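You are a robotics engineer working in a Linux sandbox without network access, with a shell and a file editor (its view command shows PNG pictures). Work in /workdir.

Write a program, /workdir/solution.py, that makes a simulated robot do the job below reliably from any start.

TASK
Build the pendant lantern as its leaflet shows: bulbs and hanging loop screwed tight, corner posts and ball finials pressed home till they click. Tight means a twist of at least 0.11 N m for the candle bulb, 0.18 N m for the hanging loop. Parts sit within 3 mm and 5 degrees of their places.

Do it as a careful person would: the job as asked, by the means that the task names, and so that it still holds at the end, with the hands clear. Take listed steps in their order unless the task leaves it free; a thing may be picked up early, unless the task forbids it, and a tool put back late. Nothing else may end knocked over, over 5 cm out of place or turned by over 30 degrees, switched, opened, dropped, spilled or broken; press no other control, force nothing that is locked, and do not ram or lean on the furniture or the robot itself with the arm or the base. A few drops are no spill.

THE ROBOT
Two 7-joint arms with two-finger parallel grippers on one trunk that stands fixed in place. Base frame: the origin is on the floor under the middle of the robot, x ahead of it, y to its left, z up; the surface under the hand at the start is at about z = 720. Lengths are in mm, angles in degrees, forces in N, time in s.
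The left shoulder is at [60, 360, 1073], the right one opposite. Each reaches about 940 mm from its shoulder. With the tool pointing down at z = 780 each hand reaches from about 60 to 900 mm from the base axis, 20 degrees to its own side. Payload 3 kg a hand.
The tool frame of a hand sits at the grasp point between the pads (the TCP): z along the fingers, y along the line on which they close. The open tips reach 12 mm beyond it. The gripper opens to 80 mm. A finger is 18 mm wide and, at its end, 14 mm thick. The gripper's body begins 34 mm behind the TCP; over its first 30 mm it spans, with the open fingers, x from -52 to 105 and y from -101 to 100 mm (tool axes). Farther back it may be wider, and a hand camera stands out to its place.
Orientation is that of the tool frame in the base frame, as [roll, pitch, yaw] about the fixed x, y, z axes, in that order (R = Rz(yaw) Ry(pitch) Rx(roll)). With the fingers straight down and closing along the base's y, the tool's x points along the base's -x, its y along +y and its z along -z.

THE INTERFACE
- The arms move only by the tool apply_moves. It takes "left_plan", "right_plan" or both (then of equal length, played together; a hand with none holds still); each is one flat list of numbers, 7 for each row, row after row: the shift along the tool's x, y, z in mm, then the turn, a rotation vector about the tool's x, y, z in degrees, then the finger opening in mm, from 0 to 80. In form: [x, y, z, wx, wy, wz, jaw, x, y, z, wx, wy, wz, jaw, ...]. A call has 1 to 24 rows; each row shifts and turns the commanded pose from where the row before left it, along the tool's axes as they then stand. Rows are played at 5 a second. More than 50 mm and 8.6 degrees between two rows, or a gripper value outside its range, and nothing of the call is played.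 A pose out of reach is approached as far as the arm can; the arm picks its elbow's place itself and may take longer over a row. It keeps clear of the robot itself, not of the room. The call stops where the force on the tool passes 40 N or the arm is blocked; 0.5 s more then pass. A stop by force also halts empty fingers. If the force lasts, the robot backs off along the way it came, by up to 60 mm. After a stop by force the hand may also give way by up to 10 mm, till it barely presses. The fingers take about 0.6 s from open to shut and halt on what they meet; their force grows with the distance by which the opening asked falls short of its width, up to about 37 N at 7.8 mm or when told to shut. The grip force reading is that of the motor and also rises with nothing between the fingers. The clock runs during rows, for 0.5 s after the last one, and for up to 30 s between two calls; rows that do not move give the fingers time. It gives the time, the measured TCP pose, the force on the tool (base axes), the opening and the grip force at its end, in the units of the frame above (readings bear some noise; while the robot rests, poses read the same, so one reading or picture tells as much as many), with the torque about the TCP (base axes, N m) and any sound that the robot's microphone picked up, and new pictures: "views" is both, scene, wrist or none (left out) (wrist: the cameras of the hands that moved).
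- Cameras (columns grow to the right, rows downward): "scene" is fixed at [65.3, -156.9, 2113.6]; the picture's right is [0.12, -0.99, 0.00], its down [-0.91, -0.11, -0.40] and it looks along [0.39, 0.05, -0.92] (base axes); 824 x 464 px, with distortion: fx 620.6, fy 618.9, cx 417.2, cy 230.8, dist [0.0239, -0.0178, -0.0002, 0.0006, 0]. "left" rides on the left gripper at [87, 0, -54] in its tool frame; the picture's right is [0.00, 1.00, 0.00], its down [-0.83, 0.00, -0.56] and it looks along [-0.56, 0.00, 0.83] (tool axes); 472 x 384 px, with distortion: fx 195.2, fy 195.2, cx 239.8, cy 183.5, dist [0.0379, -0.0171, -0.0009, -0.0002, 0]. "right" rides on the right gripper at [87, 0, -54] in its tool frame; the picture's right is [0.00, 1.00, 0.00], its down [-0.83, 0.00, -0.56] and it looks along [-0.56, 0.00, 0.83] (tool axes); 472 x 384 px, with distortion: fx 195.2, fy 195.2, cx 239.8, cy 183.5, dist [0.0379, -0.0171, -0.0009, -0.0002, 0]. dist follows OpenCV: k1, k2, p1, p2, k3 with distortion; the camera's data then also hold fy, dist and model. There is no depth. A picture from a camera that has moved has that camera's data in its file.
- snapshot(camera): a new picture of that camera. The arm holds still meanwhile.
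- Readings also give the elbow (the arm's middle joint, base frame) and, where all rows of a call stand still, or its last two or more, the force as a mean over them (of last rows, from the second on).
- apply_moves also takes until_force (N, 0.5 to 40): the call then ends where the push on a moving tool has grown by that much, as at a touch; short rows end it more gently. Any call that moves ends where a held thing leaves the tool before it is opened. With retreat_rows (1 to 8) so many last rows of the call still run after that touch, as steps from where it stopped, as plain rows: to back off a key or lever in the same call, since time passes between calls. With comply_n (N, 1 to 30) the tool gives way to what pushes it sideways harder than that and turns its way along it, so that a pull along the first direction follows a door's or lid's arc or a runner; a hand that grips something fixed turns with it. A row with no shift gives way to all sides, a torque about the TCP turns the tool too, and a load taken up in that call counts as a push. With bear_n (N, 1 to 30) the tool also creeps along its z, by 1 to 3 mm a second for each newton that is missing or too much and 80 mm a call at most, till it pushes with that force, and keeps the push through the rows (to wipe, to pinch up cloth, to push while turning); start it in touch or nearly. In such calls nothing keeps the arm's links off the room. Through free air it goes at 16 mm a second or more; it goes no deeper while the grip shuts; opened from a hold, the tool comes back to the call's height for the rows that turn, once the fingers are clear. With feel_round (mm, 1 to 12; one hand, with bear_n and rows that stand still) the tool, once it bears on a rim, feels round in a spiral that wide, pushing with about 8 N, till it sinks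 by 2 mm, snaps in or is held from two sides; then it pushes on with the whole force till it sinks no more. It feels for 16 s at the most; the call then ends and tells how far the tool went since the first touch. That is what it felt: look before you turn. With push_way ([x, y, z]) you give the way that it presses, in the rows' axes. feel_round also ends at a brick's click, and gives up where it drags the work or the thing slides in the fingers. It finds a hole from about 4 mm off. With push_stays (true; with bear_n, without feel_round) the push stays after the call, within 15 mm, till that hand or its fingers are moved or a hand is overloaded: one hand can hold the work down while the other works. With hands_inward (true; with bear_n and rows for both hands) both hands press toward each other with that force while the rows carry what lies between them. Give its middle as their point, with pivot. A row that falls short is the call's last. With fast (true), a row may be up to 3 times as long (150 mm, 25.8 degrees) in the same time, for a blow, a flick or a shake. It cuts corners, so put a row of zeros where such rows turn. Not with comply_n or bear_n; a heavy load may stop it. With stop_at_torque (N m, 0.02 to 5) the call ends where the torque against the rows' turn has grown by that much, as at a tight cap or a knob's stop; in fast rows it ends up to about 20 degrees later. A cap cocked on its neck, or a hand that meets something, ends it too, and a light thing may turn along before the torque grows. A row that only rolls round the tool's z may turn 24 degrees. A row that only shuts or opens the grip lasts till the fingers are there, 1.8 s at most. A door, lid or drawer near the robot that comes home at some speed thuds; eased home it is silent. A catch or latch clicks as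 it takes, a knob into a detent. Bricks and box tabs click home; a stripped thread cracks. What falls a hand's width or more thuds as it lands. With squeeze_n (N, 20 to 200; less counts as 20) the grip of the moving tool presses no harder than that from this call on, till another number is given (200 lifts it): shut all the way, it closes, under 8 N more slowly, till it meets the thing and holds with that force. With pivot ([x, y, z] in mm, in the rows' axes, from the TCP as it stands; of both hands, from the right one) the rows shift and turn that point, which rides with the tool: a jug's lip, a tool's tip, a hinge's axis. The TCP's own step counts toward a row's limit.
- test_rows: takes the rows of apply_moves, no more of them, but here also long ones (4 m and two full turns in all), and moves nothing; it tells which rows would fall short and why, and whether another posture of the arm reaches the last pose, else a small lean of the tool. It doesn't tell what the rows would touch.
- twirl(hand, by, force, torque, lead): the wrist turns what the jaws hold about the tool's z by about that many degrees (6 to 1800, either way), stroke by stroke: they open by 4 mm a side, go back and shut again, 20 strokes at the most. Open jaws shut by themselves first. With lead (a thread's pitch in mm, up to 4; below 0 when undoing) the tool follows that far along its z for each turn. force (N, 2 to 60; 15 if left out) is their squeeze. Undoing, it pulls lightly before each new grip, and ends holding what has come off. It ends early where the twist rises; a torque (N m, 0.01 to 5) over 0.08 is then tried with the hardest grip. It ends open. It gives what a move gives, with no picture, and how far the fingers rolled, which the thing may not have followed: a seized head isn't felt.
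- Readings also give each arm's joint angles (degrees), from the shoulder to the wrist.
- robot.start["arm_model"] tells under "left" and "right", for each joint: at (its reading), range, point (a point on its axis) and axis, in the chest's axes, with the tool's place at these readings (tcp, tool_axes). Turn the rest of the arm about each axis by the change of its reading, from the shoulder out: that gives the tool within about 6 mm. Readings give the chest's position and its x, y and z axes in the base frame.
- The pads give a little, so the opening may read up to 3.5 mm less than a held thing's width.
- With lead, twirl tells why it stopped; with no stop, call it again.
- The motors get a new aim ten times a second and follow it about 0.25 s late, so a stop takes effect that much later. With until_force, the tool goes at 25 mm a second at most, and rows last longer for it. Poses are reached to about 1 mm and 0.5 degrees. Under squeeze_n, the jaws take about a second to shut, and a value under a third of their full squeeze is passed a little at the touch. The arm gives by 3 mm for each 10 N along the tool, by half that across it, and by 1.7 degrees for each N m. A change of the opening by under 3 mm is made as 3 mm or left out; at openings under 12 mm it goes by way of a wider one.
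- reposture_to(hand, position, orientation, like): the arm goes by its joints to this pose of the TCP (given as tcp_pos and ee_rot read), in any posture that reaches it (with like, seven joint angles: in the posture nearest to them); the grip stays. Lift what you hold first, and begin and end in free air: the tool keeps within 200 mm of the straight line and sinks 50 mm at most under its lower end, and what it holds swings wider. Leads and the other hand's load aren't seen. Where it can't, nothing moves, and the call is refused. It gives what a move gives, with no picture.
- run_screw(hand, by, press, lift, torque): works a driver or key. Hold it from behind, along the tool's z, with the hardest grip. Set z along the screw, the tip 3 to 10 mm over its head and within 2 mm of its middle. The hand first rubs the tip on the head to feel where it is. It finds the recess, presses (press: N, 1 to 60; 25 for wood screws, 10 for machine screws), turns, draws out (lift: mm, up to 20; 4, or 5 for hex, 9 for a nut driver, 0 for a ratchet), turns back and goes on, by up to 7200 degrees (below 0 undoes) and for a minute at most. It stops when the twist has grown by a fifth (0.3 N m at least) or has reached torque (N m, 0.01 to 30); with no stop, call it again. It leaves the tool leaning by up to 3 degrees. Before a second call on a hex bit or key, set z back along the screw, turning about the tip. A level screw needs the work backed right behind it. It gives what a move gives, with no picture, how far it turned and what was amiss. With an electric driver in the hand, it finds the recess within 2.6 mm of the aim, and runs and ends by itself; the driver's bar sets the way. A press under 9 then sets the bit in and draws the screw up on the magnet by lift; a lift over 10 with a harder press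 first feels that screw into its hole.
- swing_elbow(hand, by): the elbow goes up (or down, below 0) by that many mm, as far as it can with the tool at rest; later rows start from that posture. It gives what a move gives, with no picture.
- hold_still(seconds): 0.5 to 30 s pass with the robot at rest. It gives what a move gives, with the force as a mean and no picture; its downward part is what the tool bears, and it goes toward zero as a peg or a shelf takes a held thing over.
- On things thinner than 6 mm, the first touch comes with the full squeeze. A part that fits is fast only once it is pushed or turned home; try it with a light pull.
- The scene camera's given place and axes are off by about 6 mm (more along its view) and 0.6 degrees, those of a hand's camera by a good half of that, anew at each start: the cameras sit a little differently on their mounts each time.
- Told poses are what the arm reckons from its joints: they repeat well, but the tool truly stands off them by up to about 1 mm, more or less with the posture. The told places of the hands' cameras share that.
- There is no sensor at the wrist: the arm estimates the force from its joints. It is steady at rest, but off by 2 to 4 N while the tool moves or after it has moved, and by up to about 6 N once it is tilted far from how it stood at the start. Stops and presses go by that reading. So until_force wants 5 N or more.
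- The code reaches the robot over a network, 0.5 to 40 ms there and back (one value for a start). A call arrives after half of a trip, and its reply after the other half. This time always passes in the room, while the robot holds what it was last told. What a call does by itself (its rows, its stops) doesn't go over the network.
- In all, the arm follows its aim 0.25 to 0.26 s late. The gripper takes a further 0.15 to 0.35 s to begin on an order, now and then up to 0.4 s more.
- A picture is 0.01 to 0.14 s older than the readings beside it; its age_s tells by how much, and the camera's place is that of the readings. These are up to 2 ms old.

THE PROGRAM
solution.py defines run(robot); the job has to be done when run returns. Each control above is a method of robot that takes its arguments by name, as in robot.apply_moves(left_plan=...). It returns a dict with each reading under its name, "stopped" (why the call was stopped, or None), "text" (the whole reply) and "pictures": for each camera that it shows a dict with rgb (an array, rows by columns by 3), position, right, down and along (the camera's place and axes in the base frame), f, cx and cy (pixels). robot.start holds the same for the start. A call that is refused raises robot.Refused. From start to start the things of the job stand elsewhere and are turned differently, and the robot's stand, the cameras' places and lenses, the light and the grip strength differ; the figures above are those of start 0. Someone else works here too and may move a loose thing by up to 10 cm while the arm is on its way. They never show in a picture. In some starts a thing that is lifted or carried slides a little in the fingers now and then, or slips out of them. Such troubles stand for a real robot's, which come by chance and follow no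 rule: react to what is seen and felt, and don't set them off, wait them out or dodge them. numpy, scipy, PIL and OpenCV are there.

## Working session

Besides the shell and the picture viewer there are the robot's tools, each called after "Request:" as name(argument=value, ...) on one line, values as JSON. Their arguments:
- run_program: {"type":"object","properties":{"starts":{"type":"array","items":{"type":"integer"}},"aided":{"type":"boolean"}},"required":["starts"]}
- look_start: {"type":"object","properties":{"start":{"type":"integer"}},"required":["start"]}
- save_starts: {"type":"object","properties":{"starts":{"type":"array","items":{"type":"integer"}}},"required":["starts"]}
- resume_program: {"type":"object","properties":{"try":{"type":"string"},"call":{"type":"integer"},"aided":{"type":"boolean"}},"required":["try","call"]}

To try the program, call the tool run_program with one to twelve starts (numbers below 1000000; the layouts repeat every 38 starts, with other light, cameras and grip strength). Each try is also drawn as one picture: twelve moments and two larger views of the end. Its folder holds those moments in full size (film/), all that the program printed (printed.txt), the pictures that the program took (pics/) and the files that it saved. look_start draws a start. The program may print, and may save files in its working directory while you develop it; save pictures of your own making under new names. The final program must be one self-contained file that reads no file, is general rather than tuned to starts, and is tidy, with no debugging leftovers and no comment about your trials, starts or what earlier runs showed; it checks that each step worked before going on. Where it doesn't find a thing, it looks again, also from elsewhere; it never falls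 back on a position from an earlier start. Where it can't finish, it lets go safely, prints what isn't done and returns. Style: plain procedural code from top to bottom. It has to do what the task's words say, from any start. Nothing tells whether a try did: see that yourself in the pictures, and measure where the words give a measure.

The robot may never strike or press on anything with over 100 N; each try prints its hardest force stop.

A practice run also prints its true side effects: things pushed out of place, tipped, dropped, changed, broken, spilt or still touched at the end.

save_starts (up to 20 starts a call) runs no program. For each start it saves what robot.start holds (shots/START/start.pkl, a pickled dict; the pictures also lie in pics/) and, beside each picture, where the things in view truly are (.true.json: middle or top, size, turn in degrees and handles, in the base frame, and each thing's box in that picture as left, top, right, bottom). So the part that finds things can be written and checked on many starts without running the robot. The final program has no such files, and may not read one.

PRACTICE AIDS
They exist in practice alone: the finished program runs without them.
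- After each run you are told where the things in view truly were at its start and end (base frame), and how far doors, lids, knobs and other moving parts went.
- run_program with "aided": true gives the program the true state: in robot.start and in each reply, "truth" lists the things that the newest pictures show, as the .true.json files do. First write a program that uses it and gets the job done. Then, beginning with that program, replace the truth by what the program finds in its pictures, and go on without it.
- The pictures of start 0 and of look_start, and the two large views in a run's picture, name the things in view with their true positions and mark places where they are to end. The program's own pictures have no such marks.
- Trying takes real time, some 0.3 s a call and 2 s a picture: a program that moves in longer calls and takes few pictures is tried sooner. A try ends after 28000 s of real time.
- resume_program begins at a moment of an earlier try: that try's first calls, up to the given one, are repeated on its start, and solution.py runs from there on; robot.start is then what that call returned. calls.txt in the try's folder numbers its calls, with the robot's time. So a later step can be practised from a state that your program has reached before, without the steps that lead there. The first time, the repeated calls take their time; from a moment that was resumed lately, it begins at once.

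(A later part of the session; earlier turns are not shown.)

```bash
cd /workdir; cat src/s9_job.py
```

```text
# ---------------------------------------------------------------- handling

# For each thread: its pitch, the twist to reach, the room wanted for a stroke, and the turn that is made in plain
# strokes. These open wide on their way back, which a twirl does not, and so they don't drag the loop's flat ring.
THREADS = {"bulb": dict(lead=2.5, twist=0.22, sweep=180, plain=0), "loop": dict(lead=1.5, twist=0.3, sweep=270, plain=1420)}
TWIRL_JAW, SKIM = 48.0, 10.0
CLICKING = ("post", "finial")
TOUCH, PRESS = 7.0, 28.0
PECKS = np.vstack([np.zeros((1, 3)), 1.4 * compass(6)[[0, 3, 1, 4, 2, 5]],
                   2.8 * compass(12)[[0, 6, 1, 7, 11, 5, 2, 8, 10, 4, 3, 9]]])


def lower(hand, tool, speed, force=TOUCH):
    """Go to a pose or till the hand meets something. Gives how far above the pose it ends."""
    play(hand, line(ARMS[hand]["aim"], tool, speed), until_force=force)
    return tool_pose(hand)[2, 3] - tool[2, 3]


def rise(hand, by):
    move(hand, shift(z=by) @ ARMS[hand]["aim"], 8.0)


def opening(thing, tool):
    """An opening that passes the thing easily and still leaves room round the fingers."""
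    least, points = span(thing["kind"], inverse(tool) @ thing["pose"]), obstacles(besides(thing))
    return least + next((more for more in (16, 11, 8) if hand_room(tool, least + more, points) > 3), 6)


def look_again(thing, view):
    """See in a close picture that the loose things are where they were, and bring this one's pose up to date."""
    for other in [thing] + [one for one in besides(thing, the("base")) if one["seat"] is None]:
        points = carry(other["pose"], CORES[other["kind"]])
        seen = in_sight(view, points, posed(besides(other)))
        if seen.mean() > 0.6 and sample(view["colours"], project(view, points[seen]))[:, GREEN].mean() > 0.6:
            raise Setback(f"a {other['kind']} is no longer where it was")
    kind, others = thing["kind"], posed(besides(thing))
    pose, agree = fit_either_way(kind, thing["pose"], [view], others, 4)
    if agree < 0.5 and not on_base(pose):  # it may lean on a neighbour
        leaning = fit(SHAPES[kind], shift(z=4) @ thing["pose"], [view], ANY_WAY, others, 8)
        pose, agree = leaning if leaning[1] > 0.75 else (pose, agree)
    if agree < 0.45:
        raise Setback(f"the {kind} does not look as it did")
    thing["pose"] = pose


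def close_on(hand, thing, tool):
    """Come down over a thing and grip it."""
    if lower(hand, tool, 5.0, 10.0) > 4:
        raise Setback(f"the hand met something on its way to the {thing['kind']}")
    wide = span(thing["kind"], inverse(tool) @ thing["pose"])
    if not 0.45 * wide < set_jaws(hand, 0) < wide + 4:
        raise Setback(f"the fingers did not close on the {thing['kind']}")


def loosened(hand):
    """Whether the opening tells that the held thing has slid since its grip was last measured."""
    return bool(abs(reading(hand, "grip_width") - ARMS[hand]["load"]["width"]) > 0.5)


def seen_grip(hand, view, off):
    """How the held thing sits in the fingers, and whether it has slid by more than so many mm."""
    thing, tool, others = ARMS[hand]["load"], view["tool"], posed(besides())
    axes = turn(z=heading(tool[:3, 1]) - 90)[:3, :3]

    def fitted(drop, aside, down):
        return fit(SHAPES[thing["kind"]], shift(z=-drop) @ tool @ thing["grip"], [view],
                   [aside, 0.2, down, 0.3, 1.5 * down, 0.3 * down], others, 2 + 2.5 * down, axes)

    near, near_agree = fitted(0, off, off)
    drops = (0, 8, 16, 24, 32) if loosened(hand) else (0,)
    far, far_agree = likeliest(thing["kind"], [fitted(drop, 1.5, 4) for drop in drops], [view], others)
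    slid = far_agree > (0.5 if loosened(hand) else max(near_agree + 0.1, 0.5)) and apart(near, far) > 2
    return inverse(tool) @ (far if slid else near) if slid or near_agree > 0.5 else thing["grip"], slid


def check_load(hand, hover, view):
    """Measure the grip near a pose, where the held thing stands out best from what is behind it."""
    load, others, points = ARMS[hand]["load"], posed(besides()), obstacles(besides())
    hover = shift(z=30 * loosened(hand)) @ hover
    tools = [hover] + [shift(*out * (way + 0.25 * UP)) @ hover for out in (40, 80) for way in compass(8)]
    costs = strain(hand, tools, [view["jaw"]] * len(tools), 0, points)
    tools = [hover] + [tool for tool, cost in zip(tools, costs)
                       if cost < 8 and load_room(load, tool, points) > 10 and within_table(tool[:3, 3]) > 100]

    def worth(tool):
        edges = edge_points({**view, "tool": tool}, SHAPES[load["kind"]], tool @ load["grip"], others)
        return len(edges) * (1 - apart(tool, hover) / 2000) * min(within_table(tool[:3, 3]) / (tool[2, 3] - TABLE_Z), 1)

    travel(hand, max(tools, key=worth))
    load.update(grip=seen_grip(hand, look(hand), 0.8)[0], width=reading(hand, "grip_width"))


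def hover_over(kind, end, grip):
    """The tool pose from which a held thing is lowered to this pose."""
    return shift(z=STEPS[kind]["mouth"] - STEPS[kind]["low"] + 15 if on_base(end) else LIFT) @ end @ inverse(grip)


def lift(hand, end):
    """Lift the held thing, if there is room on a flat slope away from the table's edges: a slip then keeps it on the table."""
    arm, points = ARMS[hand], obstacles(besides())
    load, start, joints = arm["load"], shift(z=SKIM) @ arm["aim"], reading(hand, "joint angles")
    plumb, hover = shift(z=LIFT) @ arm["aim"], hover_over(load["kind"], end, load["grip"])

    def worth(stop):
        return min(within_table(stop[:3, 3]), hover[2, 3] - TABLE_Z + 40) - 0.25 * apart(plumb, stop) - 0.2 * apart(stop, hover)

    def passable(stop):
        rows = line(start, stop, 10.0)
        if not all(min(hand_room(row, load["width"], points), load_room(load, row, points)) > 5 for row in rows[::-1]):
            return False
        angles = follow(hand, joints, rows)
        return spare_turn(hand, angles, np.array(rows)).min() > 5 and arm_room(hand, angles, cKDTree(points)).min() > 10

    def leads_on(stop):
        angles = follow(hand, joints, line(start, stop, 30.0))
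        return find_way(hand, angles[-1], stop, hover, end @ inverse(load["grip"]), load["width"], load)

    stops = [shift(*out * way) @ plumb for out in range(50, 351, 50) for way in compass(24)]
    stops = sorted((stop for stop in stops if worth(stop) > worth(plumb) + 10), key=worth, reverse=True)
    stop = next(filter(leads_on, itertools.islice(filter(passable, stops), 3)), plumb)
    stopped = play(hand, line(arm["aim"], start, 8.0) + line(start, stop, 8.0 if stop is plumb else 20.0))
    if stopped or loosened(hand):
        raise Setback(stopped or f"the {load['kind']} slid in the fingers")


def take(thing, hand, grip, end):
    """Pick a thing up. Gives False where a close look shows that it wants another plan."""
    planned = tool_for(thing["kind"], thing["pose"], grip)
    ARMS[hand]["jaw"] = opening(thing, planned)
    travel(hand, shift(z=LIFT) @ planned, planned)
    look_again(thing, look(hand))
    tool = tool_for(thing["kind"], thing["pose"], grip)
    if apart(tool, planned) > 8 or np.linalg.norm(turn_between(tool, planned)) > 12 or \
            hand_room(tool, opening(thing, tool), obstacles(besides(thing))) <= 0:
        return False
    set_jaws(hand, opening(thing, tool))
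    move(hand, shift(z=LIFT - 8) @ tool)
    close_on(hand, thing, tool)
    thing["grip"] = shift(*carry(inverse(tool_pose(hand)), tool[:3, 3]) * (1, 0, 1)) @ inverse(tool) @ thing["pose"]
    ARMS[hand]["load"], thing["width"] = thing, reading(hand, "grip_width")
    lift(hand, end)
    LINK["clicked"] = False
    return True


def let_go(hand, pose):
    """Open the fingers round the held thing, which stands at this pose, and rise clear of it."""
    thing, arm = ARMS[hand]["load"], ARMS[hand]
    thing["pose"] = pose
    set_jaws(hand, opening(thing, arm["aim"]))
    arm["load"] = None
    rise(hand, LIFT)


def peck_in(hand, tool, depth, pecks):
    """From just over a tool pose at a mouth, go so deep into it, trying these offsets. Tells whether it went."""
    arm, weight = ARMS[hand], -reading(hand, "force")[2]
    for peck in pecks @ turn(z=heading(tool[:3, 1]) + 90)[:3, :3].T:
        if lower(hand, shift(*peck + 3 * UP) @ tool, 3.0, 10.0) > 4:
            return LINK["clicked"]
        if lower(hand, shift(*peck - np.clip(depth, 3, 7) * UP) @ tool, 1.5) < 3.5:
            if depth < 8 or lower(hand, shift(*peck - depth * UP) @ tool, 4.0) < max(depth - 25, 4):
                return True
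        if LINK["clicked"]:
            return True
        deepest = arm["aim"]
        rise(hand, tool[2, 3] + 5 - deepest[2, 3])
        if -reading(hand, "force")[2] > weight + 9:  # the part holds fast, and what took it comes up with it
            move(hand, deepest, 3.0)
            return True
    return False


def set_down(hand, end, leeway=15.0):
    """Put the held thing down at a resting pose, or where it touches no more than leeway above that."""
    thing = ARMS[hand]["load"]
    slot = thing["kind"] == "post" and not lies(end) and end[2, 3] > TABLE_Z + 4
    if slot or loosened(hand):
        check_load(hand, shift(z=LIFT) @ end @ inverse(thing["grip"]), look(hand))
    tool = end @ inverse(thing["grip"])
    travel(hand, shift(z=LIFT) @ tool, tool)
    if slot:
        down = peck_in(hand, shift(z=RACK_TOP - RACK_FLOOR) @ tool, RACK_TOP - RACK_FLOOR, PECKS)
    else:
        down = lower(hand, tool_for(thing["kind"], end, thing["grip"]), 4.0) < leeway
    if not down:
        raise Setback(f"something is in the way of setting the {thing['kind']} down")
    let_go(hand, end)


def sight_lantern(view):
    """The shift and turn that take the lantern from where it is thought to be to where this picture shows it."""
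    host = next((roof for roof in every("roof") if roof["seat"] is not None), the("base"))
    form, load = SHAPES[host["kind"]], ARMS[view["hand"]]["load"]
    others = posed(besides(host)) + ([(SHAPES[load["kind"]], view["tool"] @ load["grip"])] if load else [])
    pose, agree = fit(form, host["pose"], [view], [2, 2, 0.7, 0.2, 0.2, 1], others)
    note('   SIGHT', host["kind"], len(edge_points(view, form, host["pose"], others)), '%.2f' % agree)
    if agree < 0.3 and len(edge_points(view, form, host["pose"], others)) > 80:
        raise Setback("the lantern is no longer where it was")
    return pose @ inverse(host["pose"]) if agree > 0.4 else np.eye(4)


def insert(hand, end):
    """Bring the held part over its place and lower it there. Gives its pose."""
    thing, view = ARMS[hand]["load"], look(hand)
    kind, depth = thing["kind"], STEPS[thing["kind"]]["mouth"] - STEPS[thing["kind"]]["low"]
    for attempt, pecks in enumerate((PECKS[:7], PECKS[:7], PECKS)):
        check_load(hand, shift(z=depth + 15) @ end @ inverse(thing["grip"]), view)
        tool = end @ inverse(thing["grip"])
        travel(hand, shift(z=depth + 15) @ tool, tool)
        for gap in (7, 4):
            view = look(hand)
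            mouth = sight_lantern(view) @ shift(z=depth) @ end
            mouth = shift(*mouth[:3, 3]) @ turn(z=heading(mouth[:3, 0]))
            tool = mouth @ inverse(thing["grip"])
            lower(hand, shift(z=gap) @ tool, 3.0)
        doubtful = attempt == 0 and (loosened(hand) or seen_grip(hand, view, 0.3)[1])
        if not doubtful and peck_in(hand, tool, depth, pecks):
            return shift(z=-depth) @ mouth
        rise(hand, max(tool[2, 3] + 15 - ARMS[hand]["aim"][2, 3], 10))
    raise Setback(f"the {kind} does not go onto its place")


def widest_sweep(thing, spot, wanted):
    """The hand and the range of yaws that best give so long a free turn over an upright part."""
    points, found = obstacles(besides(thing)), []
    for hand in HANDS:
        yaws = easy_yaw(hand, spot) + np.arange(-150, 151, 10)
        costs = strain(hand, [hand_pose(spot - 7 * UP, yaw) for yaw in yaws], [TWIRL_JAW] * len(yaws), LIFT, points)
        detours = (apart(ARMS[hand]["aim"], thing["pose"]) + np.abs(yaws - hand_angles(hand, ARMS[hand]["aim"])[0])) / 200
        found += [(min(yaws[j] - yaws[i], wanted) - 4 * costs[i:j + 1].max() - detours[j], hand, yaws[i], yaws[j])
                  for i, j in itertools.combinations(range(len(yaws)), 2)]
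    if max(found)[0] == -np.inf:
        raise Setback(f"no hand has room over the {thing['kind']}")
    return max(found)[1:]


def press_home(hand):
    """Push straight down till the part has clicked."""
    for force in (PRESS, PRESS + 6):
        if not LINK["clicked"]:
            lower(hand, shift(z=-34) @ ARMS[hand]["aim"], 1.5, force)


def press_on_top(thing):
    """Press a part home with the tips of the shut fingers. Gives the hand that did it."""
    top, found = carry(thing["pose"], SHAPES[thing["kind"]]["corners"][:, 2].max() * UP), []
    for hand, lean in itertools.product(HANDS, (0, 12, -12, 24, -24)):
        tools = [hand_pose(top, easy_yaw(hand, top) + yaw, lean) @ shift(5 * np.sign(lean), 0, -12)
                 for yaw in range(-150, 151, 15)]
        costs = strain(hand, tools, [TWIRL_JAW] * len(tools), LIFT, obstacles(besides(thing)))
        detours = [(apart(ARMS[hand]["aim"], tool) + np.linalg.norm(turn_between(ARMS[hand]["aim"], tool))) / 800
                   for tool in tools]
        found += [(cost + detour + abs(lean) / 3, hand, tool) for cost, detour, tool in zip(costs, detours, tools)]
    cost, hand, tool = min(found, key=lambda way: way[0])
    if cost == np.inf:
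        raise Setback(f"no hand has room over the {thing['kind']}")
    travel(hand, shift(z=14) @ tool, tool)
    set_jaws(hand, 0)
    press_home(hand)
    rise(hand, LIFT)
    set_jaws(hand, TWIRL_JAW)
    if not LINK["clicked"]:
        raise Setback(f"the {thing['kind']} does not click")
    return hand


def square_on(hand, thing, place):
    """Whether a new picture shows a part square on the thread at this place. If so, its pose is brought up to date."""
    view = look(hand)
    axis = (sight_lantern(view) @ the("base")["pose"] @ shift(*place))[:2, 3]
    guesses = [shift(*axis, thing["pose"][2, 3]) @ turn(z=degrees) for degrees in range(0, 180, 20)]
    pose, agree = max((fit(SHAPES[thing["kind"]], guess, [view], [2, 2, 2, 0, 0, 10], posed(besides(thing)), 8)
                       for guess in guesses), key=lambda pair: pair[1])
    note('   SQUARE', thing["kind"], pose[:2, 3] - axis, '%.2f' % agree, heading(pose[:3, 0]), heading(thing["pose"][:3, 0]), pose[2, 3] - TABLE_Z)
    if agree < 0.45 or np.linalg.norm(pose[:2, 3] - axis) > 2:
        return False
    thing["pose"] = pose
    return True


def take_off(hand, thing):
    """If a part leans on its thread, set it back on the table."""
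    views = close_views(hand, middle_of(thing["kind"], thing["pose"]), (120, 40, -40, -120))
    guesses = [thing["pose"] @ turn(*10 * way) for way in compass(4)]
    pose, agree = max((fit(SHAPES[thing["kind"]], guess, views, ANY_WAY, posed(besides(thing)), 8) for guess in guesses),
                      key=lambda pair: pair[1]) if views else (None, 0.0)
    if agree > 0.55:
        thing["pose"] = pose
        plan = way_aside(thing) if angle(pose[:3, 2], UP) > 4 else None
        if plan:
            transfer(*plan)


def stroke(hand, by, thread, plain):
    """Grip, turn by so much along a thread, and open again. Gives why it stopped early, or an empty text."""
    arm = ARMS[hand]
    if not plain:
        stopped = command("twirl", hand=hand, by=float(np.clip(by, 20, 178)), force=15, lead=thread["lead"],
                          torque=thread["twist"])["stopped"]
        arm.update(aim=tool_pose(hand), rests=0)
    elif set_jaws(hand, 0, 20) > 2:
        rows = sweep(hand, arm["aim"], arm["aim"] @ shift(z=by * thread["lead"] / 360) @ turn(z=by), 25.0)
        stopped = play(hand, rows, stop_at_torque=thread["twist"] + 0.1)
    else:
        stopped = "the jaws hold nothing"
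    set_jaws(hand, TWIRL_JAW)
    return stopped or ""


def screw_tight(thing, place):
    """Turn a part that stands on its thread till it has twice borne the full twist. Gives the hand that did it."""
    kind, thread, height = thing["kind"], THREADS[thing["kind"]], STEPS[thing["kind"]]["standing"][0] * UP
    spot = carry(thing["pose"], height)
    hand, least, most = widest_sweep(thing, spot, thread["sweep"])
    ARMS[hand]["jaw"] = TWIRL_JAW
    travel(hand, hand_pose(spot + LIFT * UP, most), hand_pose(spot, most))
    if not square_on(hand, thing, place):
        take_off(hand, thing)
        raise Setback(f"the {kind} did not stand square on its thread")
    if lower(hand, hand_pose(carry(thing["pose"], height), most), 5.0, 10.0) > 4:
        raise Setback(f"the hand met something on its way to the {kind}")
    left, stopped, held = thread["plain"], "", 0
    for _ in range(int(16 / thread["lead"] * 360 / min(most - least, 120))):
        first = most if kind == "bulb" else most + 5 - (most + 5 - heading(thing["pose"][:3, 0])) % 180
        play(hand, sweep(hand, ARMS[hand]["aim"], hand_pose(carry(thing["pose"], height), first), 25.0))
        plain = left > 5 and not stopped
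        stopped = stroke(hand, min(max(first - least, 20), left if plain else np.inf), thread, plain)
        rolled = first - hand_angles(hand, tool_pose(hand))[0]
        sunk = min(rolled * thread["lead"] / 360, thing["pose"][2, 3] - TABLE_Z - STEPS[kind]["seat"])
        left, thing["pose"] = left - rolled, thing["pose"] @ shift(z=-sunk) @ turn(z=-rolled)
        held = held + 1 if "rose to the torque" in stopped else 0
        if held == 2:
            rise(hand, LIFT)
            return hand
        if ("nothing" in stopped or kind == "loop" and not plain) and not square_on(hand, thing, place):
            raise Setback(f"the {kind} has left its thread")
    raise Setback(f"the {kind} does not come tight")


def check_seat(hand, thing, place):
    """See that a part sits where it belongs, and count it as built in."""
    views = [look(hand)]
    move_base(sight_lantern(views[0]) @ the("base")["pose"])
    kind, base = thing["kind"], the("base")["pose"]
    seat = shift(*place, STEPS[kind]["seat"]) @ turn(z=heading(thing["pose"][:3, 0]) - heading(base[:3, 0]))
    for eye, yaws in ((hand, ()), (hand, (-60, 60)), (hand, (120, 0, -120)), (other_hand(hand), (-120, -40, 40, 120))):
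        views += close_views(eye, middle_of(kind, base @ seat), yaws)
        pose, agree = fit(SHAPES[kind], base @ seat, views, [1, 1, 3, 0.3, 0.3, 2], posed(besides(thing)))
        note('   SEAT', kind, pose[:3, 3] - (base @ seat)[:3, 3], '%.2f' % agree)
        if agree > 0.45 and (np.abs(pose - base @ seat)[:3, 3] < (3, 3, 4)).all():
            thing.update(pose=base @ seat, seat=seat)
            return
    raise Setback(f"the {kind} does not sit right")


# ---------------------------------------------------------------- the job

FAILED = []  # the hands and tool poses at which a carry of the present step has ended in a setback


def alike(a, b):
    return apart(a, b) < 15 and np.linalg.norm(turn_between(a, b)) < 18


def workable(thing, ways):
    """The easiest of these ways that the arm can follow through, those that have failed before last."""
    def ends(way):
        return thing["pose"] @ inverse(way[2]), way[3] @ inverse(way[2])

    def failures(way):
        return sum(way[1] == hand and alike(tool, pose) for hand, pose in FAILED for tool in ends(way))

    tried = []
    for way in sorted(ways, key=failures):
        (_, hand, grip, end), (pick, put) = way, ends(way)
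        if failures(way) > 1 or len(tried) == 8:
            break
        if any(hand == was and alike(pick, a) and alike(put, b) for was, a, b in tried):
            continue
        tried.append((hand, pick, put))
        lifted, hover, jaw = shift(z=LIFT) @ pick, hover_over(thing["kind"], end, grip), span(thing["kind"], grip)
        ARMS[hand]["load"], thing["grip"] = thing, grip
        corners = find_way(hand, postures(hand, [lifted])[0], lifted, hover, put, jaw, thing)
        ARMS[hand]["load"] = None
        if corners:
            return thing, hand, grip, end
    return None


def on_base(pose):
    return np.abs(carry(inverse(the("base")["pose"]), pose[:3, 3])[:2]).max() < 85


def transfer(thing, hand, grip, end):
    """Carry out a plan. Gives False where a close look shows that it wants another."""
    note('PLAN', thing["kind"], hand, desc(thing["pose"]), 'pick', hand_angles(hand, thing["pose"] @ inverse(grip)), 'to', end[:3, 3], hand_angles(hand, end @ inverse(grip)))
    FAILED.append((hand, thing["pose"] @ inverse(grip)))
    taken = take(thing, hand, grip, end)
    if taken:
        FAILED[-1] = hand, end @ inverse(grip)
        if on_base(end):
            thing["pose"] = insert(hand, end)
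        else:
            set_down(hand, end)
    FAILED.pop()
    return taken


def loose(kind):
    return [thing for thing in every(kind) if thing["seat"] is None]


def way_aside(thing):
    return workable(thing, carries_aside(thing, seat_order(thing["kind"])[-1]))


def way_to_room(thing):
    """A plan to move a part aside that keeps the hands from this one, or None."""
    middle = middle_of(thing["kind"], thing["pose"])
    near = [(np.linalg.norm(middle_of(kind, other["pose"]) - middle), other) for kind in ORDER for other in loose(kind)
            if other is not thing and (kind != "post" or lies(other["pose"]))]
    near = [other for distance, other in sorted(near, key=lambda pair: pair[0]) if distance < 200]
    if effort(thing, obstacles(besides(thing, *near))) >= effort(thing, obstacles(besides(thing))) - 2:
        return None
    near.sort(key=lambda other: effort(thing, obstacles(besides(thing, other))))
    return next(filter(None, map(way_aside, near)), None)


def push_out(thing, choices=pushes_of, force=10.0):
    """If a push of the shut fingers can free a thing for gripping, make it. All then has to be looked for anew."""
    for _, hand, start, end in choices(thing):
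        if not any(hand == was and alike(start, pose) for was, pose in FAILED):
            note('PUSH', thing["kind"], hand, desc(thing["pose"]), start[:3, 3], hand_angles(hand, start), end[:3, 3])
            FAILED.append((hand, start))
            ARMS[hand]["jaw"] = 14.0
            travel(hand, shift(z=LIFT) @ start, start)
            set_jaws(hand, 0)
            if lower(hand, start, 4.0) < 4:
                lower(hand, end, 2.0, force)
                lower(hand, start, 4.0, 15.0)
            rise(hand, LIFT)
            raise Setback(f"it took a push to get at a {thing['kind']}")


def next_carry(kind, places):
    """The plan that brings a part of this kind nearer to one of these places, if it can be to the first."""
    def ways_to(thing, place):
        return [] if askew(thing) else carries_to_seat(kind, thing["pose"], place, obstacles(besides(thing)))

    def plans():
        for ways, thing in choices:
            yield workable(thing, ways)
            yield workable(thing, carries_aside(thing, places[0]))
        for _, thing in choices:
            yield from (workable(thing, ways_to(thing, place)) for place in places[1:])
            yield way_to_room(thing)

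    choices = sorted(((ways_to(thing, places[0]), thing) for thing in loose(kind)),
                     key=lambda choice: (not on_base(choice[1]["pose"]), choice[0][0][0] if choice[0] else np.inf))
    plan = next(filter(None, plans()), None)
    if plan is None:
        for _, thing in choices:
            push_out(thing)
            if not on_base(thing["pose"]):
                push_out(thing, pushes_of_lantern, 25.0)
        FAILED.clear()
        raise Setback(f"no {kind} is within reach" if choices else f"no {kind} is to be seen")
    return plan


def bring(kind, places):
    """Get a part of this kind onto one of these places. Gives it and the hand that still holds it."""
    for _ in range(8):
        thing, hand, grip, end = next_carry(kind, places)
        if transfer(thing, hand, grip, end) and on_base(end):
            return thing, hand
    raise Setback(f"no {kind} could be brought to its place")


def stands_on(thing, place):
    """Whether a part stands on this place, pushed home or not."""
    at, step = inverse(the("base")["pose"]) @ thing["pose"], STEPS[thing["kind"]]
    return at[2, 2] > 0.97 and np.allclose(at[:2, 3], place, atol=6) and step["seat"] - 8 < at[2, 3] < step["low"] + 5


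def build_in(kind, places):
    """Build in one part of this kind, at one of these places."""
    thing = next((thing for thing in loose(kind) for place in places if stands_on(thing, place)), None)
    hand = nearest_hand(the("base")["pose"][:3, 3])
    if thing is None:
        thing, hand = bring(kind, places)
        if kind == "post" and ARMS[hand]["aim"][2, 2] < -0.6:
            press_home(hand)
        let_go(hand, thing["pose"])
    place = min(places, key=lambda place: apart(the("base")["pose"] @ shift(*place), thing["pose"]))
    if kind in CLICKING and not LINK["clicked"]:
        hand = press_on_top(thing)
    if kind in THREADS:
        checkpoint('screw')
        hand = screw_tight(thing, place)
    check_seat(hand, thing, place)
    LINK["clicked"] = False


def clear_ahead(step):
    """Before a step, move parts aside that the hands could hardly get at from then on."""
    for kind in ORDER[ORDER.index(step):]:
        stages = ORDER[ORDER.index(step):ORDER.index(kind) + 1]
        for thing in loose(kind):
            for _ in range(4):
                if any(effort(thing, outlook(thing, stage)) < HARD for stage in reversed(stages)):
                    break
                plan = way_aside(thing) or way_to_room(thing)
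                if plan is None and effort(thing, obstacles(besides(thing))) == np.inf:
                    push_out(thing)
                if plan is None or transfer(*plan) and plan[0] is thing:
                    break


def open_places(kind):
    taken = [thing["seat"][:2, 3] for thing in every(kind) if thing["seat"] is not None]
    return [place for place in seat_order(kind) if not any(np.allclose(place, other) for other in taken)]


def to_do():
    """The kind of each part that is not built in yet, in the leaflet's order."""
    return [kind for kind in ORDER for _ in range(missing(kind) + len(loose(kind)))]


def put_back(hand):
    """Put the held thing back where it came from, or else on a free spot of the table."""
    thing, aim = ARMS[hand]["load"], ARMS[hand]["aim"]
    home = thing["pose"]
    away = (aim @ thing["grip"] - home)[:3, 3]
    if np.linalg.norm(away[:2]) < 8 and lower(hand, shift(z=-away[2]) @ aim, 3.0) < LIFT - 7:
        let_go(hand, home)
        return
    lower(hand, shift(z=30) @ aim, 5.0, 15.0)
    try:
        set_down(hand, home, LIFT)
    except Setback:
        if not holds(hand):
            raise
        lowest = carry(home, SHAPES[thing["kind"]]["corners"])[:, 2].min()
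        lower(hand, shift(z=30) @ ARMS[hand]["aim"], 5.0, 15.0)
        set_down(hand, shift(*free_spots(thing)[0] - (*middle_of(thing["kind"], home)[:2], lowest)) @ home, LIFT)


def free_hand(hand):
    """After a setback, put back what the hand still holds and lift it clear."""
    arm = ARMS[hand]
    if arm["load"] and holds(hand):
        put_back(hand)
    else:
        arm["load"] = None
        set_jaws(hand, arm["jaw"] or reading(hand, "grip_width") + 10)
        if arm["aim"][2, 3] < SURVEY_Z:
            rise(hand, 20)


def look_over():
    """Free both hands and find out where everything is."""
    for hand in HANDS:
        free_hand(hand)
    views = scan()
    if "backdrops" in ROOM:
        take_stock(views)
    else:
        first_survey(views)
    checkpoint('scanned')
    for kind in filter(missing, STEPS):
        search(kind, views)


def build(unsure=True):
    """Work through the leaflet. After a setback, look the table over and try again."""
    setbacks, cleared = 0, None
    while setbacks < 7 and (unsure or to_do()):
        try:
            if unsure:
                look_over()
                checkpoint('surveyed')
                unsure, cleared = False, None
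            kind = to_do()[0]
            if cleared != kind and setbacks < 3:
                clear_ahead(kind)
                cleared = kind
            checkpoint(kind)
            build_in(kind, open_places(kind))
            setbacks = 0
            FAILED.clear()
        except Setback as setback:
            print(f"Setback: {setback}.")
            note('SETBACK', setback, [f.name for f in traceback.extract_tb(setback.__traceback__)])
            setbacks, unsure = setbacks + 1, True


def put_down_here(hand):
    """Lower what the hand holds till it touches, and let go."""
    if ARMS[hand]["load"]:
        lower(hand, shift(z=TABLE_Z + 14 - ARMS[hand]["aim"][2, 3]) @ ARMS[hand]["aim"], 4.0)
        let_go(hand, tool_pose(hand) @ ARMS[hand]["load"]["grip"])


def withdraw():
    """End with both hands empty and clear of the work, and tell what is not done."""
    for hand, action in itertools.product(HANDS, (free_hand, put_down_here, park)):
        try:
            action(hand)
        except Setback as setback:
            print(f"Setback: {setback}.")
    print(f"Not built in: {', '.join(to_do())}." if to_do() else "The lantern is built.")


def run(robot):
    connect(robot)
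    for hand in HANDS:
        aim = ARMS[hand]["aim"]
        play(hand, line(aim, shift(z=max(SURVEY_Z - aim[2, 3], 0) + 2) @ aim, 30.0))
    build()
    withdraw()
```

```bash
cd /workdir; cat devhook.py; cat mkres.py; cat src/s1_basics.py src/s5_arm.py
```

```text
# ---- development logging
import pickle, time, traceback
np.set_printoptions(precision=1, suppress=True, linewidth=250)
LOG = []
NCALL = [0]
TRACE = open('trace.txt', 'w')
def desc(T):
    return '%s tilt %.1f dir %.0f yaw %.1f' % (T[:3, 3], angle(T[:3, 2], UP), heading(T[:3, 2]), heading(T[:3, 0]))
def note(*a):
    print(*a, file=TRACE, flush=True)
_command = command
def command(name, **a):
    h = a.get('hand') or ('left' if 'left_plan' in a else 'right')
    NCALL[0] += 1
    try:
        r = _command(name, **a)
    except Setback as e:
        note('#%d REFUSED' % NCALL[0], e); raise
    opts = {k: v for k, v in a.items() if not k.endswith('_plan') and k not in ('hand', 'position', 'orientation', 'like')}
    extra = {k: v for k, v in r.items() if not k.startswith(('left_', 'right_', 'chest', 'left joints', 'right joints')) and k not in ('text', 'time', 'truth', 'pictures', 'stopped') and not k.startswith('stopped')}
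    note('#%d t%.0f %s %s' % (NCALL[0], r['time'], h[0], name if name != 'apply_moves' else len(a[h + '_plan']) // 7), opts or '', reading(h, 'tcp_pos'), hand_angles(h, tool_pose(h)), 'F', reading(h, 'force'), 'w', r[h + '_grip_width'], r[h + '_finger_force'], 'q', reading(h, 'joint angles').round().astype(int), r['stopped'] or '', extra or '')
    return r
def look(hand):
    settle(hand)
    NCALL[0] += 1
    r = LINK["robot"].snapshot(camera=hand)
    picture = r["pictures"][hand]
    rec = dict(picture, hand=hand, tag=NCALL[0], read={k: v for k, v in LINK['readings'].items() if k not in ('pictures', 'text', 'truth')}, eyes=dict(EYES), tints=dict(TINTS), things=[dict(t) for t in THINGS], truth=r.get('truth'), load={h: next((i for i, t in enumerate(THINGS) if t is ARMS[h]['load']), None) for h in HANDS}, who=[f.name for f in traceback.extract_stack()[-4:-1]])
    with open('pics.pkl', 'ab') as f: pickle.dump(rec, f)
    note('#%d look %d' % (NCALL[0], len(LOG)), rec['who']); LOG.append(r.get('truth'))
    t = ARMS[hand]['load']
    if t is not None:
        P = tool_pose(hand) @ t['grip']; m = middle_of(t['kind'], P); tr = true_near(TN.get(t['kind'], t['kind']), m)
        if tr: note('   held', t['kind'], 'true-belief in tool', (tr[0] - m) @ tool_pose(hand)[:3, :3], 'tilt %.1f/%.1f' % (angle(P[:3, 2], UP), tr[1]))
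    return make_view(picture, hand, tool_pose(hand), float(reading(hand, "grip_width")))
def true_near(name, p):
    ts = [t for t in (LOG[-1] or []) if name in t['name']]
    if ts:
        t = min(ts, key=lambda t: np.linalg.norm(np.array(t['centre']) - p)); return t['centre'], t['tilt'], t['yaw']
def checkpoint(name=''):
    pickle.dump(dict(THINGS=THINGS, TINTS=TINTS, EYES=EYES, ARMS=ARMS, ROOM={k: v for k, v in ROOM.items() if k != 'backdrops' or name in ('scanned', 'surveyed')}, FAILED=FAILED, n=NCALL[0], read={k: v for k, v in LINK['readings'].items() if k not in ('pictures', 'text', 'truth')}), open('state_%d.pkl' % NCALL[0], 'wb'))
    note('CHECKPOINT', NCALL[0], name)
def restore(robot):
    import base64, zlib
    s = pickle.loads(zlib.decompress(base64.b64decode(STATE)))
    THINGS[:] = s['THINGS']; EYES.update(s['EYES']); TINTS.update(s['TINTS']); ARMS.update(s['ARMS']); ROOM.update(s['ROOM']); NCALL[0] = s['n']
    LINK.update(robot=robot, readings=robot.start)
    if 'right_tcp_pos' not in robot.start:
        LINK['readings'] = robot.hold_still(seconds=0.5); NCALL[0] += 1

TN = {'base': 'lantern base', 'roof': 'lantern roof'}
_fit = fit
def fit(form, pose, views, *a, **k):
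    p, ag = _fit(form, pose, views, *a, **k)
    who = [f.name for f in traceback.extract_stack()[-7:-1]]
    if 'locate' not in who and 'identify' not in who:
        kind = next((n for n, f in SHAPES.items() if f is form), '?')
        m = carry(p, form['middle']); t = true_near(TN.get(kind, kind), m)
        tr = 'ERR %s tilt %.1f/%.1f' % (m - t[0], angle(p[:3, 2], UP), t[1]) if t and np.linalg.norm(m - t[0]) < 30 else ''
        note('   fit', kind, [w for w in who if w not in ('<genexpr>', 'fit_resting', 'fit_either_way')][-1], 'moved', m - carry(pose, form['middle']), turn_between(pose, p), 'agree %.2f' % ag, tr)
    return p, ag

_run = run
def run(robot):
    if "STATE" in globals():
        restore(robot); build(globals().get('UNSURE', False)); withdraw()
    else:
        _run(robot)
_peck_in = peck_in
def peck_in(hand, tool, depth, pecks):
    n = NCALL[0]; ok = _peck_in(hand, tool, depth, pecks)
    note('   PECKS', ARMS[hand]['load']['kind'], (NCALL[0] - n + 1) // 3, ok); return ok
_identify = identify
def identify(kind, cloud, views):
    n = len(THINGS); _identify(kind, cloud, views)
    note('IDENTIFY', kind, cloud.mean(0), len(cloud), len(views), desc(THINGS[-1]['pose']) if len(THINGS) > n else None, true_near(TN.get(kind, kind), cloud.mean(0)))
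# mkres.py RUN START N [extra.py...]: solution.py that resumes from a checkpoint, with backdrops rebuilt
import sys,subprocess
exec(open('m2.py').read())
run,s,n=map(int,sys.argv[1:4]);d='/workdir/runs/%03d_start%d'%(run,s)
S=pickle.load(open(f'{d}/state_{n}.pkl','rb'))
if 'backdrops' not in S['ROOM']:
    run=int(os.environ.get('ORIG',run));d='/workdir/runs/%03d_start%d'%(run,s)
    first=min(int(l.split()[1]) for l in open(d+'/trace.txt') if l.startswith('CHECKPOINT'))
    R=[r for r in recs(run,s) if r['tag']<=first and r['who'][-1]=='scan'][-12:]
    V=[one(r) for r in R];st(run,s,first)
    S['ROOM']['backdrops']=[cv2.dilate(ballots(v,THINGS),np.ones((7,7))) for v in V]
S['ROOM'].setdefault('home',[t for t in S['THINGS'] if t['kind']=='base'][0]['pose']);S['ROOM']['backdrops']=[np.asarray(b)>=0.2 for b in S['ROOM']['backdrops']]
pickle.dump(S,open('/tmp/res.pkl','wb'))
subprocess.run(['./mk.sh','/tmp/res.pkl']+sys.argv[4:])
"""Build the pendant lantern in the order of its leaflet.

Lengths are in mm, angles in degrees, forces in N. A pose is a 4 x 4 matrix. A part's own
frame has its origin in the middle of its foot and z up along its axis, as it sits when built.
"""
import itertools

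import cv2
import numpy as np
from scipy import ndimage
from scipy.spatial import ConvexHull, cKDTree
from scipy.spatial.transform import Rotation

HANDS = ("right", "left")
TABLE_Z = 720.0
UP = np.array([0.0, 0.0, 1.0])


# ---------------------------------------------------------------- poses

def unit(v):
    v = np.asarray(v, float)
    return v / np.maximum(np.linalg.norm(v, axis=-1, keepdims=True), 1e-9)


def shift(x=0.0, y=0.0, z=0.0):
    pose = np.eye(4)
    pose[:3, 3] = x, y, z
    return pose


def turn(x=0.0, y=0.0, z=0.0):
    """The pose that turns by this rotation vector."""
    pose = np.eye(4)
    pose[:3, :3] = cv2.Rodrigues(np.radians([x, y, z]))[0]
    return pose


def inverse(pose):
    back = np.eye(4)
    back[:3, :3] = pose[:3, :3].T
    back[:3, 3] = -pose[:3, :3].T @ pose[:3, 3]
    return back


def carry(pose, points):
    return np.asarray(points, float) @ pose[:3, :3].T + pose[:3, 3]


def turn_between(a, b):
    """The rotation vector from pose a to pose b, in the axes of a."""
    return Rotation.from_matrix(a[:3, :3].T @ b[:3, :3]).as_rotvec(degrees=True)


def angle(u, v):
    return float(np.degrees(np.arccos(np.clip(unit(u) @ unit(v), -1, 1))))


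def heading(v):
    return float(np.degrees(np.arctan2(v[1], v[0])))


def wrap(degrees):
    return (degrees + 180.0) % 360.0 - 180.0


def apart(a, b):
    return float(np.linalg.norm(a[:3, 3] - b[:3, 3]))


# ---------------------------------------------------------------- the arms

LINK = {"clicked": False}  # the robot, its latest readings, and whether the part in work has clicked
ARMS = {hand: {} for hand in HANDS}  # each arm's model, commanded pose and opening, and what it holds


class Setback(Exception):
    """A step did not come off."""


def connect(robot):
    LINK.update(robot=robot, readings=robot.start)
    chest = shift(*robot.start["chest position"])
    chest[:3, :3] = np.transpose(robot.start["chest axes"])
    for hand in HANDS:
        model = robot.start["arm_model"][hand]
        tool = shift(*model["tcp"])
        tool[:3, :3] = Rotation.from_matrix(np.transpose(model["tool_axes"])).as_matrix()
        ARMS[hand].update(at=np.array(model["at"]), range=np.array(model["range"]), tool=chest @ tool,
                          points=carry(chest, model["point"]), axes=unit(model["axis"]) @ chest[:3, :3].T,
                          aim=tool_pose(hand), rests=0, jaw=80.0, load=None)


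def other_hand(hand):
    return HANDS[hand == HANDS[0]]


def reading(hand, name):
    return np.array(LINK["readings"][f"{hand}_{name}"], float)


def tool_pose(hand):
    pose = shift(*reading(hand, "tcp_pos"))
    pose[:3, :3] = Rotation.from_euler("xyz", reading(hand, "ee_rot"), degrees=True).as_matrix()
    return pose


def holds(hand):
    return reading(hand, "grip_width") > 2


def command(name, **arguments):
    try:
        LINK["readings"] = getattr(LINK["robot"], name)(**arguments)
    except LINK["robot"].Refused as refusal:
        raise Setback(f"{name} was refused: {refusal}") from refusal
    LINK["clicked"] |= any(sound in str(LINK["readings"].get("heard")) for sound in ("snap", "click"))
    return LINK["readings"]


def hand_pose(place, yaw, lean=0.0, roll=0.0):
    """A tool pose. With no lean it points down and its camera looks toward yaw; lean raises the camera."""
    return shift(*place) @ turn(z=yaw) @ turn(x=roll) @ turn(y=lean + 180.0)


def hand_angles(hand, pose):
    """A tool pose's yaw, lean and roll, the yaw on the turn that suits the wrist."""
    across, along = pose[:3, 1], pose[:3, 2]
    middle = easy_yaw(hand, pose[:3, 3])
    yaw = middle + wrap(heading(across) - 90 - middle)
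    roll = np.degrees(np.arcsin(np.clip(across[2], -1, 1)))
    along = along @ (turn(z=yaw) @ turn(x=roll))[:3, :3]
    return np.array([yaw, np.degrees(np.arctan2(-along[0], -along[2])), roll])


def bearing(hand, place):
    return heading(np.asarray(place)[:2] - ARMS[hand]["points"][0, :2])


def stretch(hand, place):
    return float(np.linalg.norm(np.asarray(place)[:2] - ARMS[hand]["points"][0, :2]))


def easy_yaw(hand, place):
    """The yaw at which the last joint is in the middle of its range."""
    return bearing(hand, place) - ARMS[hand]["axes"][0, 2] * ARMS[hand]["range"][6].mean()


def arm_frames(hand, joints):
    """For rows of joint angles: the tool poses and each joint's point and axis."""
    arm = ARMS[hand]
    frames = np.tile(np.eye(4), (len(joints), 1, 1))
    points, axes = [], []
    for point, axis, change in zip(arm["points"], arm["axes"], np.radians(joints - arm["at"]).T):
        points.append(frames[:, :3, :3] @ point + frames[:, :3, 3])
        axes.append(frames[:, :3, :3] @ axis)
        cross = np.cross(np.eye(3), axis)
        step = np.tile(np.eye(4), (len(joints), 1, 1))
        step[:, :3, :3] += np.sin(change)[:, None, None] * cross + (1 - np.cos(change))[:, None, None] * (cross @ cross)
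        step[:, :3, 3] = point - step[:, :3, :3] @ point
        frames = frames @ step
    return frames @ arm["tool"], np.stack(points, 1), np.stack(axes, 1)


def stepped(hand, joints, poses, wish=0.0):
    """Rows of joint angles moved toward tool poses by the least motion, as the robot does it."""
    tools, points, axes = arm_frames(hand, joints)
    twist = Rotation.from_matrix(poses[:, :3, :3] @ tools[:, :3, :3].transpose(0, 2, 1)).as_rotvec()
    error = np.hstack([(poses[:, :3, 3] - tools[:, :3, 3]) / 300, twist])
    effect = np.concatenate([np.cross(axes, tools[:, None, :3, 3] - points) / 300, axes], axis=2)
    left = error - np.einsum("nij,ni->nj", effect, np.radians(wish + 0 * joints))
    weights = np.linalg.solve(effect.transpose(0, 2, 1) @ effect + 0.0005 * np.eye(6), left[..., None])
    step = wish + np.degrees(effect @ weights)[..., 0]
    return joints + step / np.maximum(np.abs(step).max(1, keepdims=True) / 20, 1)


def spare_turn(hand, joints, poses):
    """How far each row of joint angles stays from the limits; below zero where it misses its pose."""
    low, high = ARMS[hand]["range"].T
    low = low + (0, 0, 0, 28, 0, 0, 0)  # the elbow is straight well before its stop
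    spare = np.minimum(joints - low, high - joints).min(1)
    miss = np.linalg.norm((arm_frames(hand, joints)[0] - poses)[:, :3] * (100, 100, 100, 1), axis=(1, 2))
    return np.where(miss < 1.5, np.minimum(spare, 85 - np.abs(joints[:, 2])), -1.0)


def postures(hand, poses):
    """The joint angles at these tool poses, when the arm comes from above with its elbow up."""
    poses, side = np.array(poses), ARMS[hand]["axes"][0, 2]
    starts, joints = [], []
    for pose in poses:
        yaw, way = hand_angles(hand, pose)[0], bearing(hand, pose[:3, 3])
        inward = turn(z=way)[:3, 0] * min(650 - stretch(hand, pose[:3, 3]), 0)
        starts.append(hand_pose(pose[:3, 3] + inward + 60 * UP, yaw))
        joints.append([side * way, 25, 0, 120, 0, 35, side * (way - yaw)])
    starts, joints = np.array(starts), np.array(joints)
    for _ in range(8):
        joints = stepped(hand, joints, starts, -joints * (0, 0, 1, 0, 0, 0, 0))
    turns = Rotation.from_matrix(starts[:, :3, :3].transpose(0, 2, 1) @ poses[:, :3, :3]).as_rotvec()
    for share in np.minimum(np.arange(1, 25) / 20, 1):
        between = starts + share * (poses - starts)
        between[:, :3, :3] = starts[:, :3, :3] @ Rotation.from_rotvec(share * turns).as_matrix()
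        joints = stepped(hand, joints, between)
    return joints


def follow(hand, joints, poses):
    """The joint angles that the arm goes through along these poses."""
    rows = [np.array(joints, float)[None]]
    for pose in poses:
        rows.append(stepped(hand, stepped(hand, rows[-1], pose[None]), pose[None]))
    return np.vstack(rows[1:])


def blend(a, b, share):
    pose = a @ turn(*(turn_between(a, b) * share))
    pose[:3, 3] += (b[:3, 3] - a[:3, 3]) * share
    return pose


def play(hand, poses, **options):
    """Play one row to each pose. Gives why it stopped, or None."""
    arm = ARMS[hand]
    for first in range(0, len(poses), 24):
        rows = []
        for pose in poses[first:first + 24]:
            rows += [*carry(inverse(arm["aim"]), pose[:3, 3]), *turn_between(arm["aim"], pose), arm["jaw"]]
            arm["aim"] = pose
        stopped = command("apply_moves", **{f"{hand}_plan": [float(v) for v in rows]}, **options)["stopped"]
        if stopped and "left the tool" in stopped:
            command("hold_still", seconds=1.0)
        actual = tool_pose(hand)
        astray = apart(arm["aim"], actual) > 8 or np.linalg.norm(turn_between(arm["aim"], actual)) > 3
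        if stopped or astray:
            arm.update(aim=actual, rests=0)
        if arm["load"] and arm["jaw"] == 0 and not holds(hand):
            raise Setback(f"the {arm['load']['kind']} slipped out of the fingers")
        if stopped or astray and first + 24 < len(poses):
            return stopped or f"the {hand} hand fell short"
    return None


def line(a, b, speed):
    """The poses of the rows from a to b, at so many mm a row."""
    count = max(apart(a, b) / speed, np.linalg.norm(turn_between(a, b)) / min(8.0, speed), 1)
    return [blend(a, b, share) for share in np.linspace(0, 1, int(np.ceil(count)) + 1)[1:]]


def settle(hand):
    """Come to rest in free air, and learn from the reading where the commanded pose lies."""
    arm = ARMS[hand]
    play(hand, [arm["aim"]])
    arm["rests"] = min(arm["rests"] + 1, 4)
    arm["aim"] = blend(arm["aim"], tool_pose(hand), 1 / arm["rests"])


def move(hand, pose, speed=15.0):
    """A straight move through free air."""
    stopped = play(hand, line(ARMS[hand]["aim"], pose, speed))
    if stopped:
        raise Setback(stopped)


def set_jaws(hand, opening, squeeze=200):
    ARMS[hand]["jaw"] = float(np.clip(opening, 0, 80))
    play(hand, [ARMS[hand]["aim"]] * 4, squeeze_n=squeeze)
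    return float(reading(hand, "grip_width"))


def look(hand):
    settle(hand)
    picture = LINK["robot"].snapshot(camera=hand)["pictures"][hand]
    return make_view(picture, hand, tool_pose(hand), float(reading(hand, "grip_width")))
```

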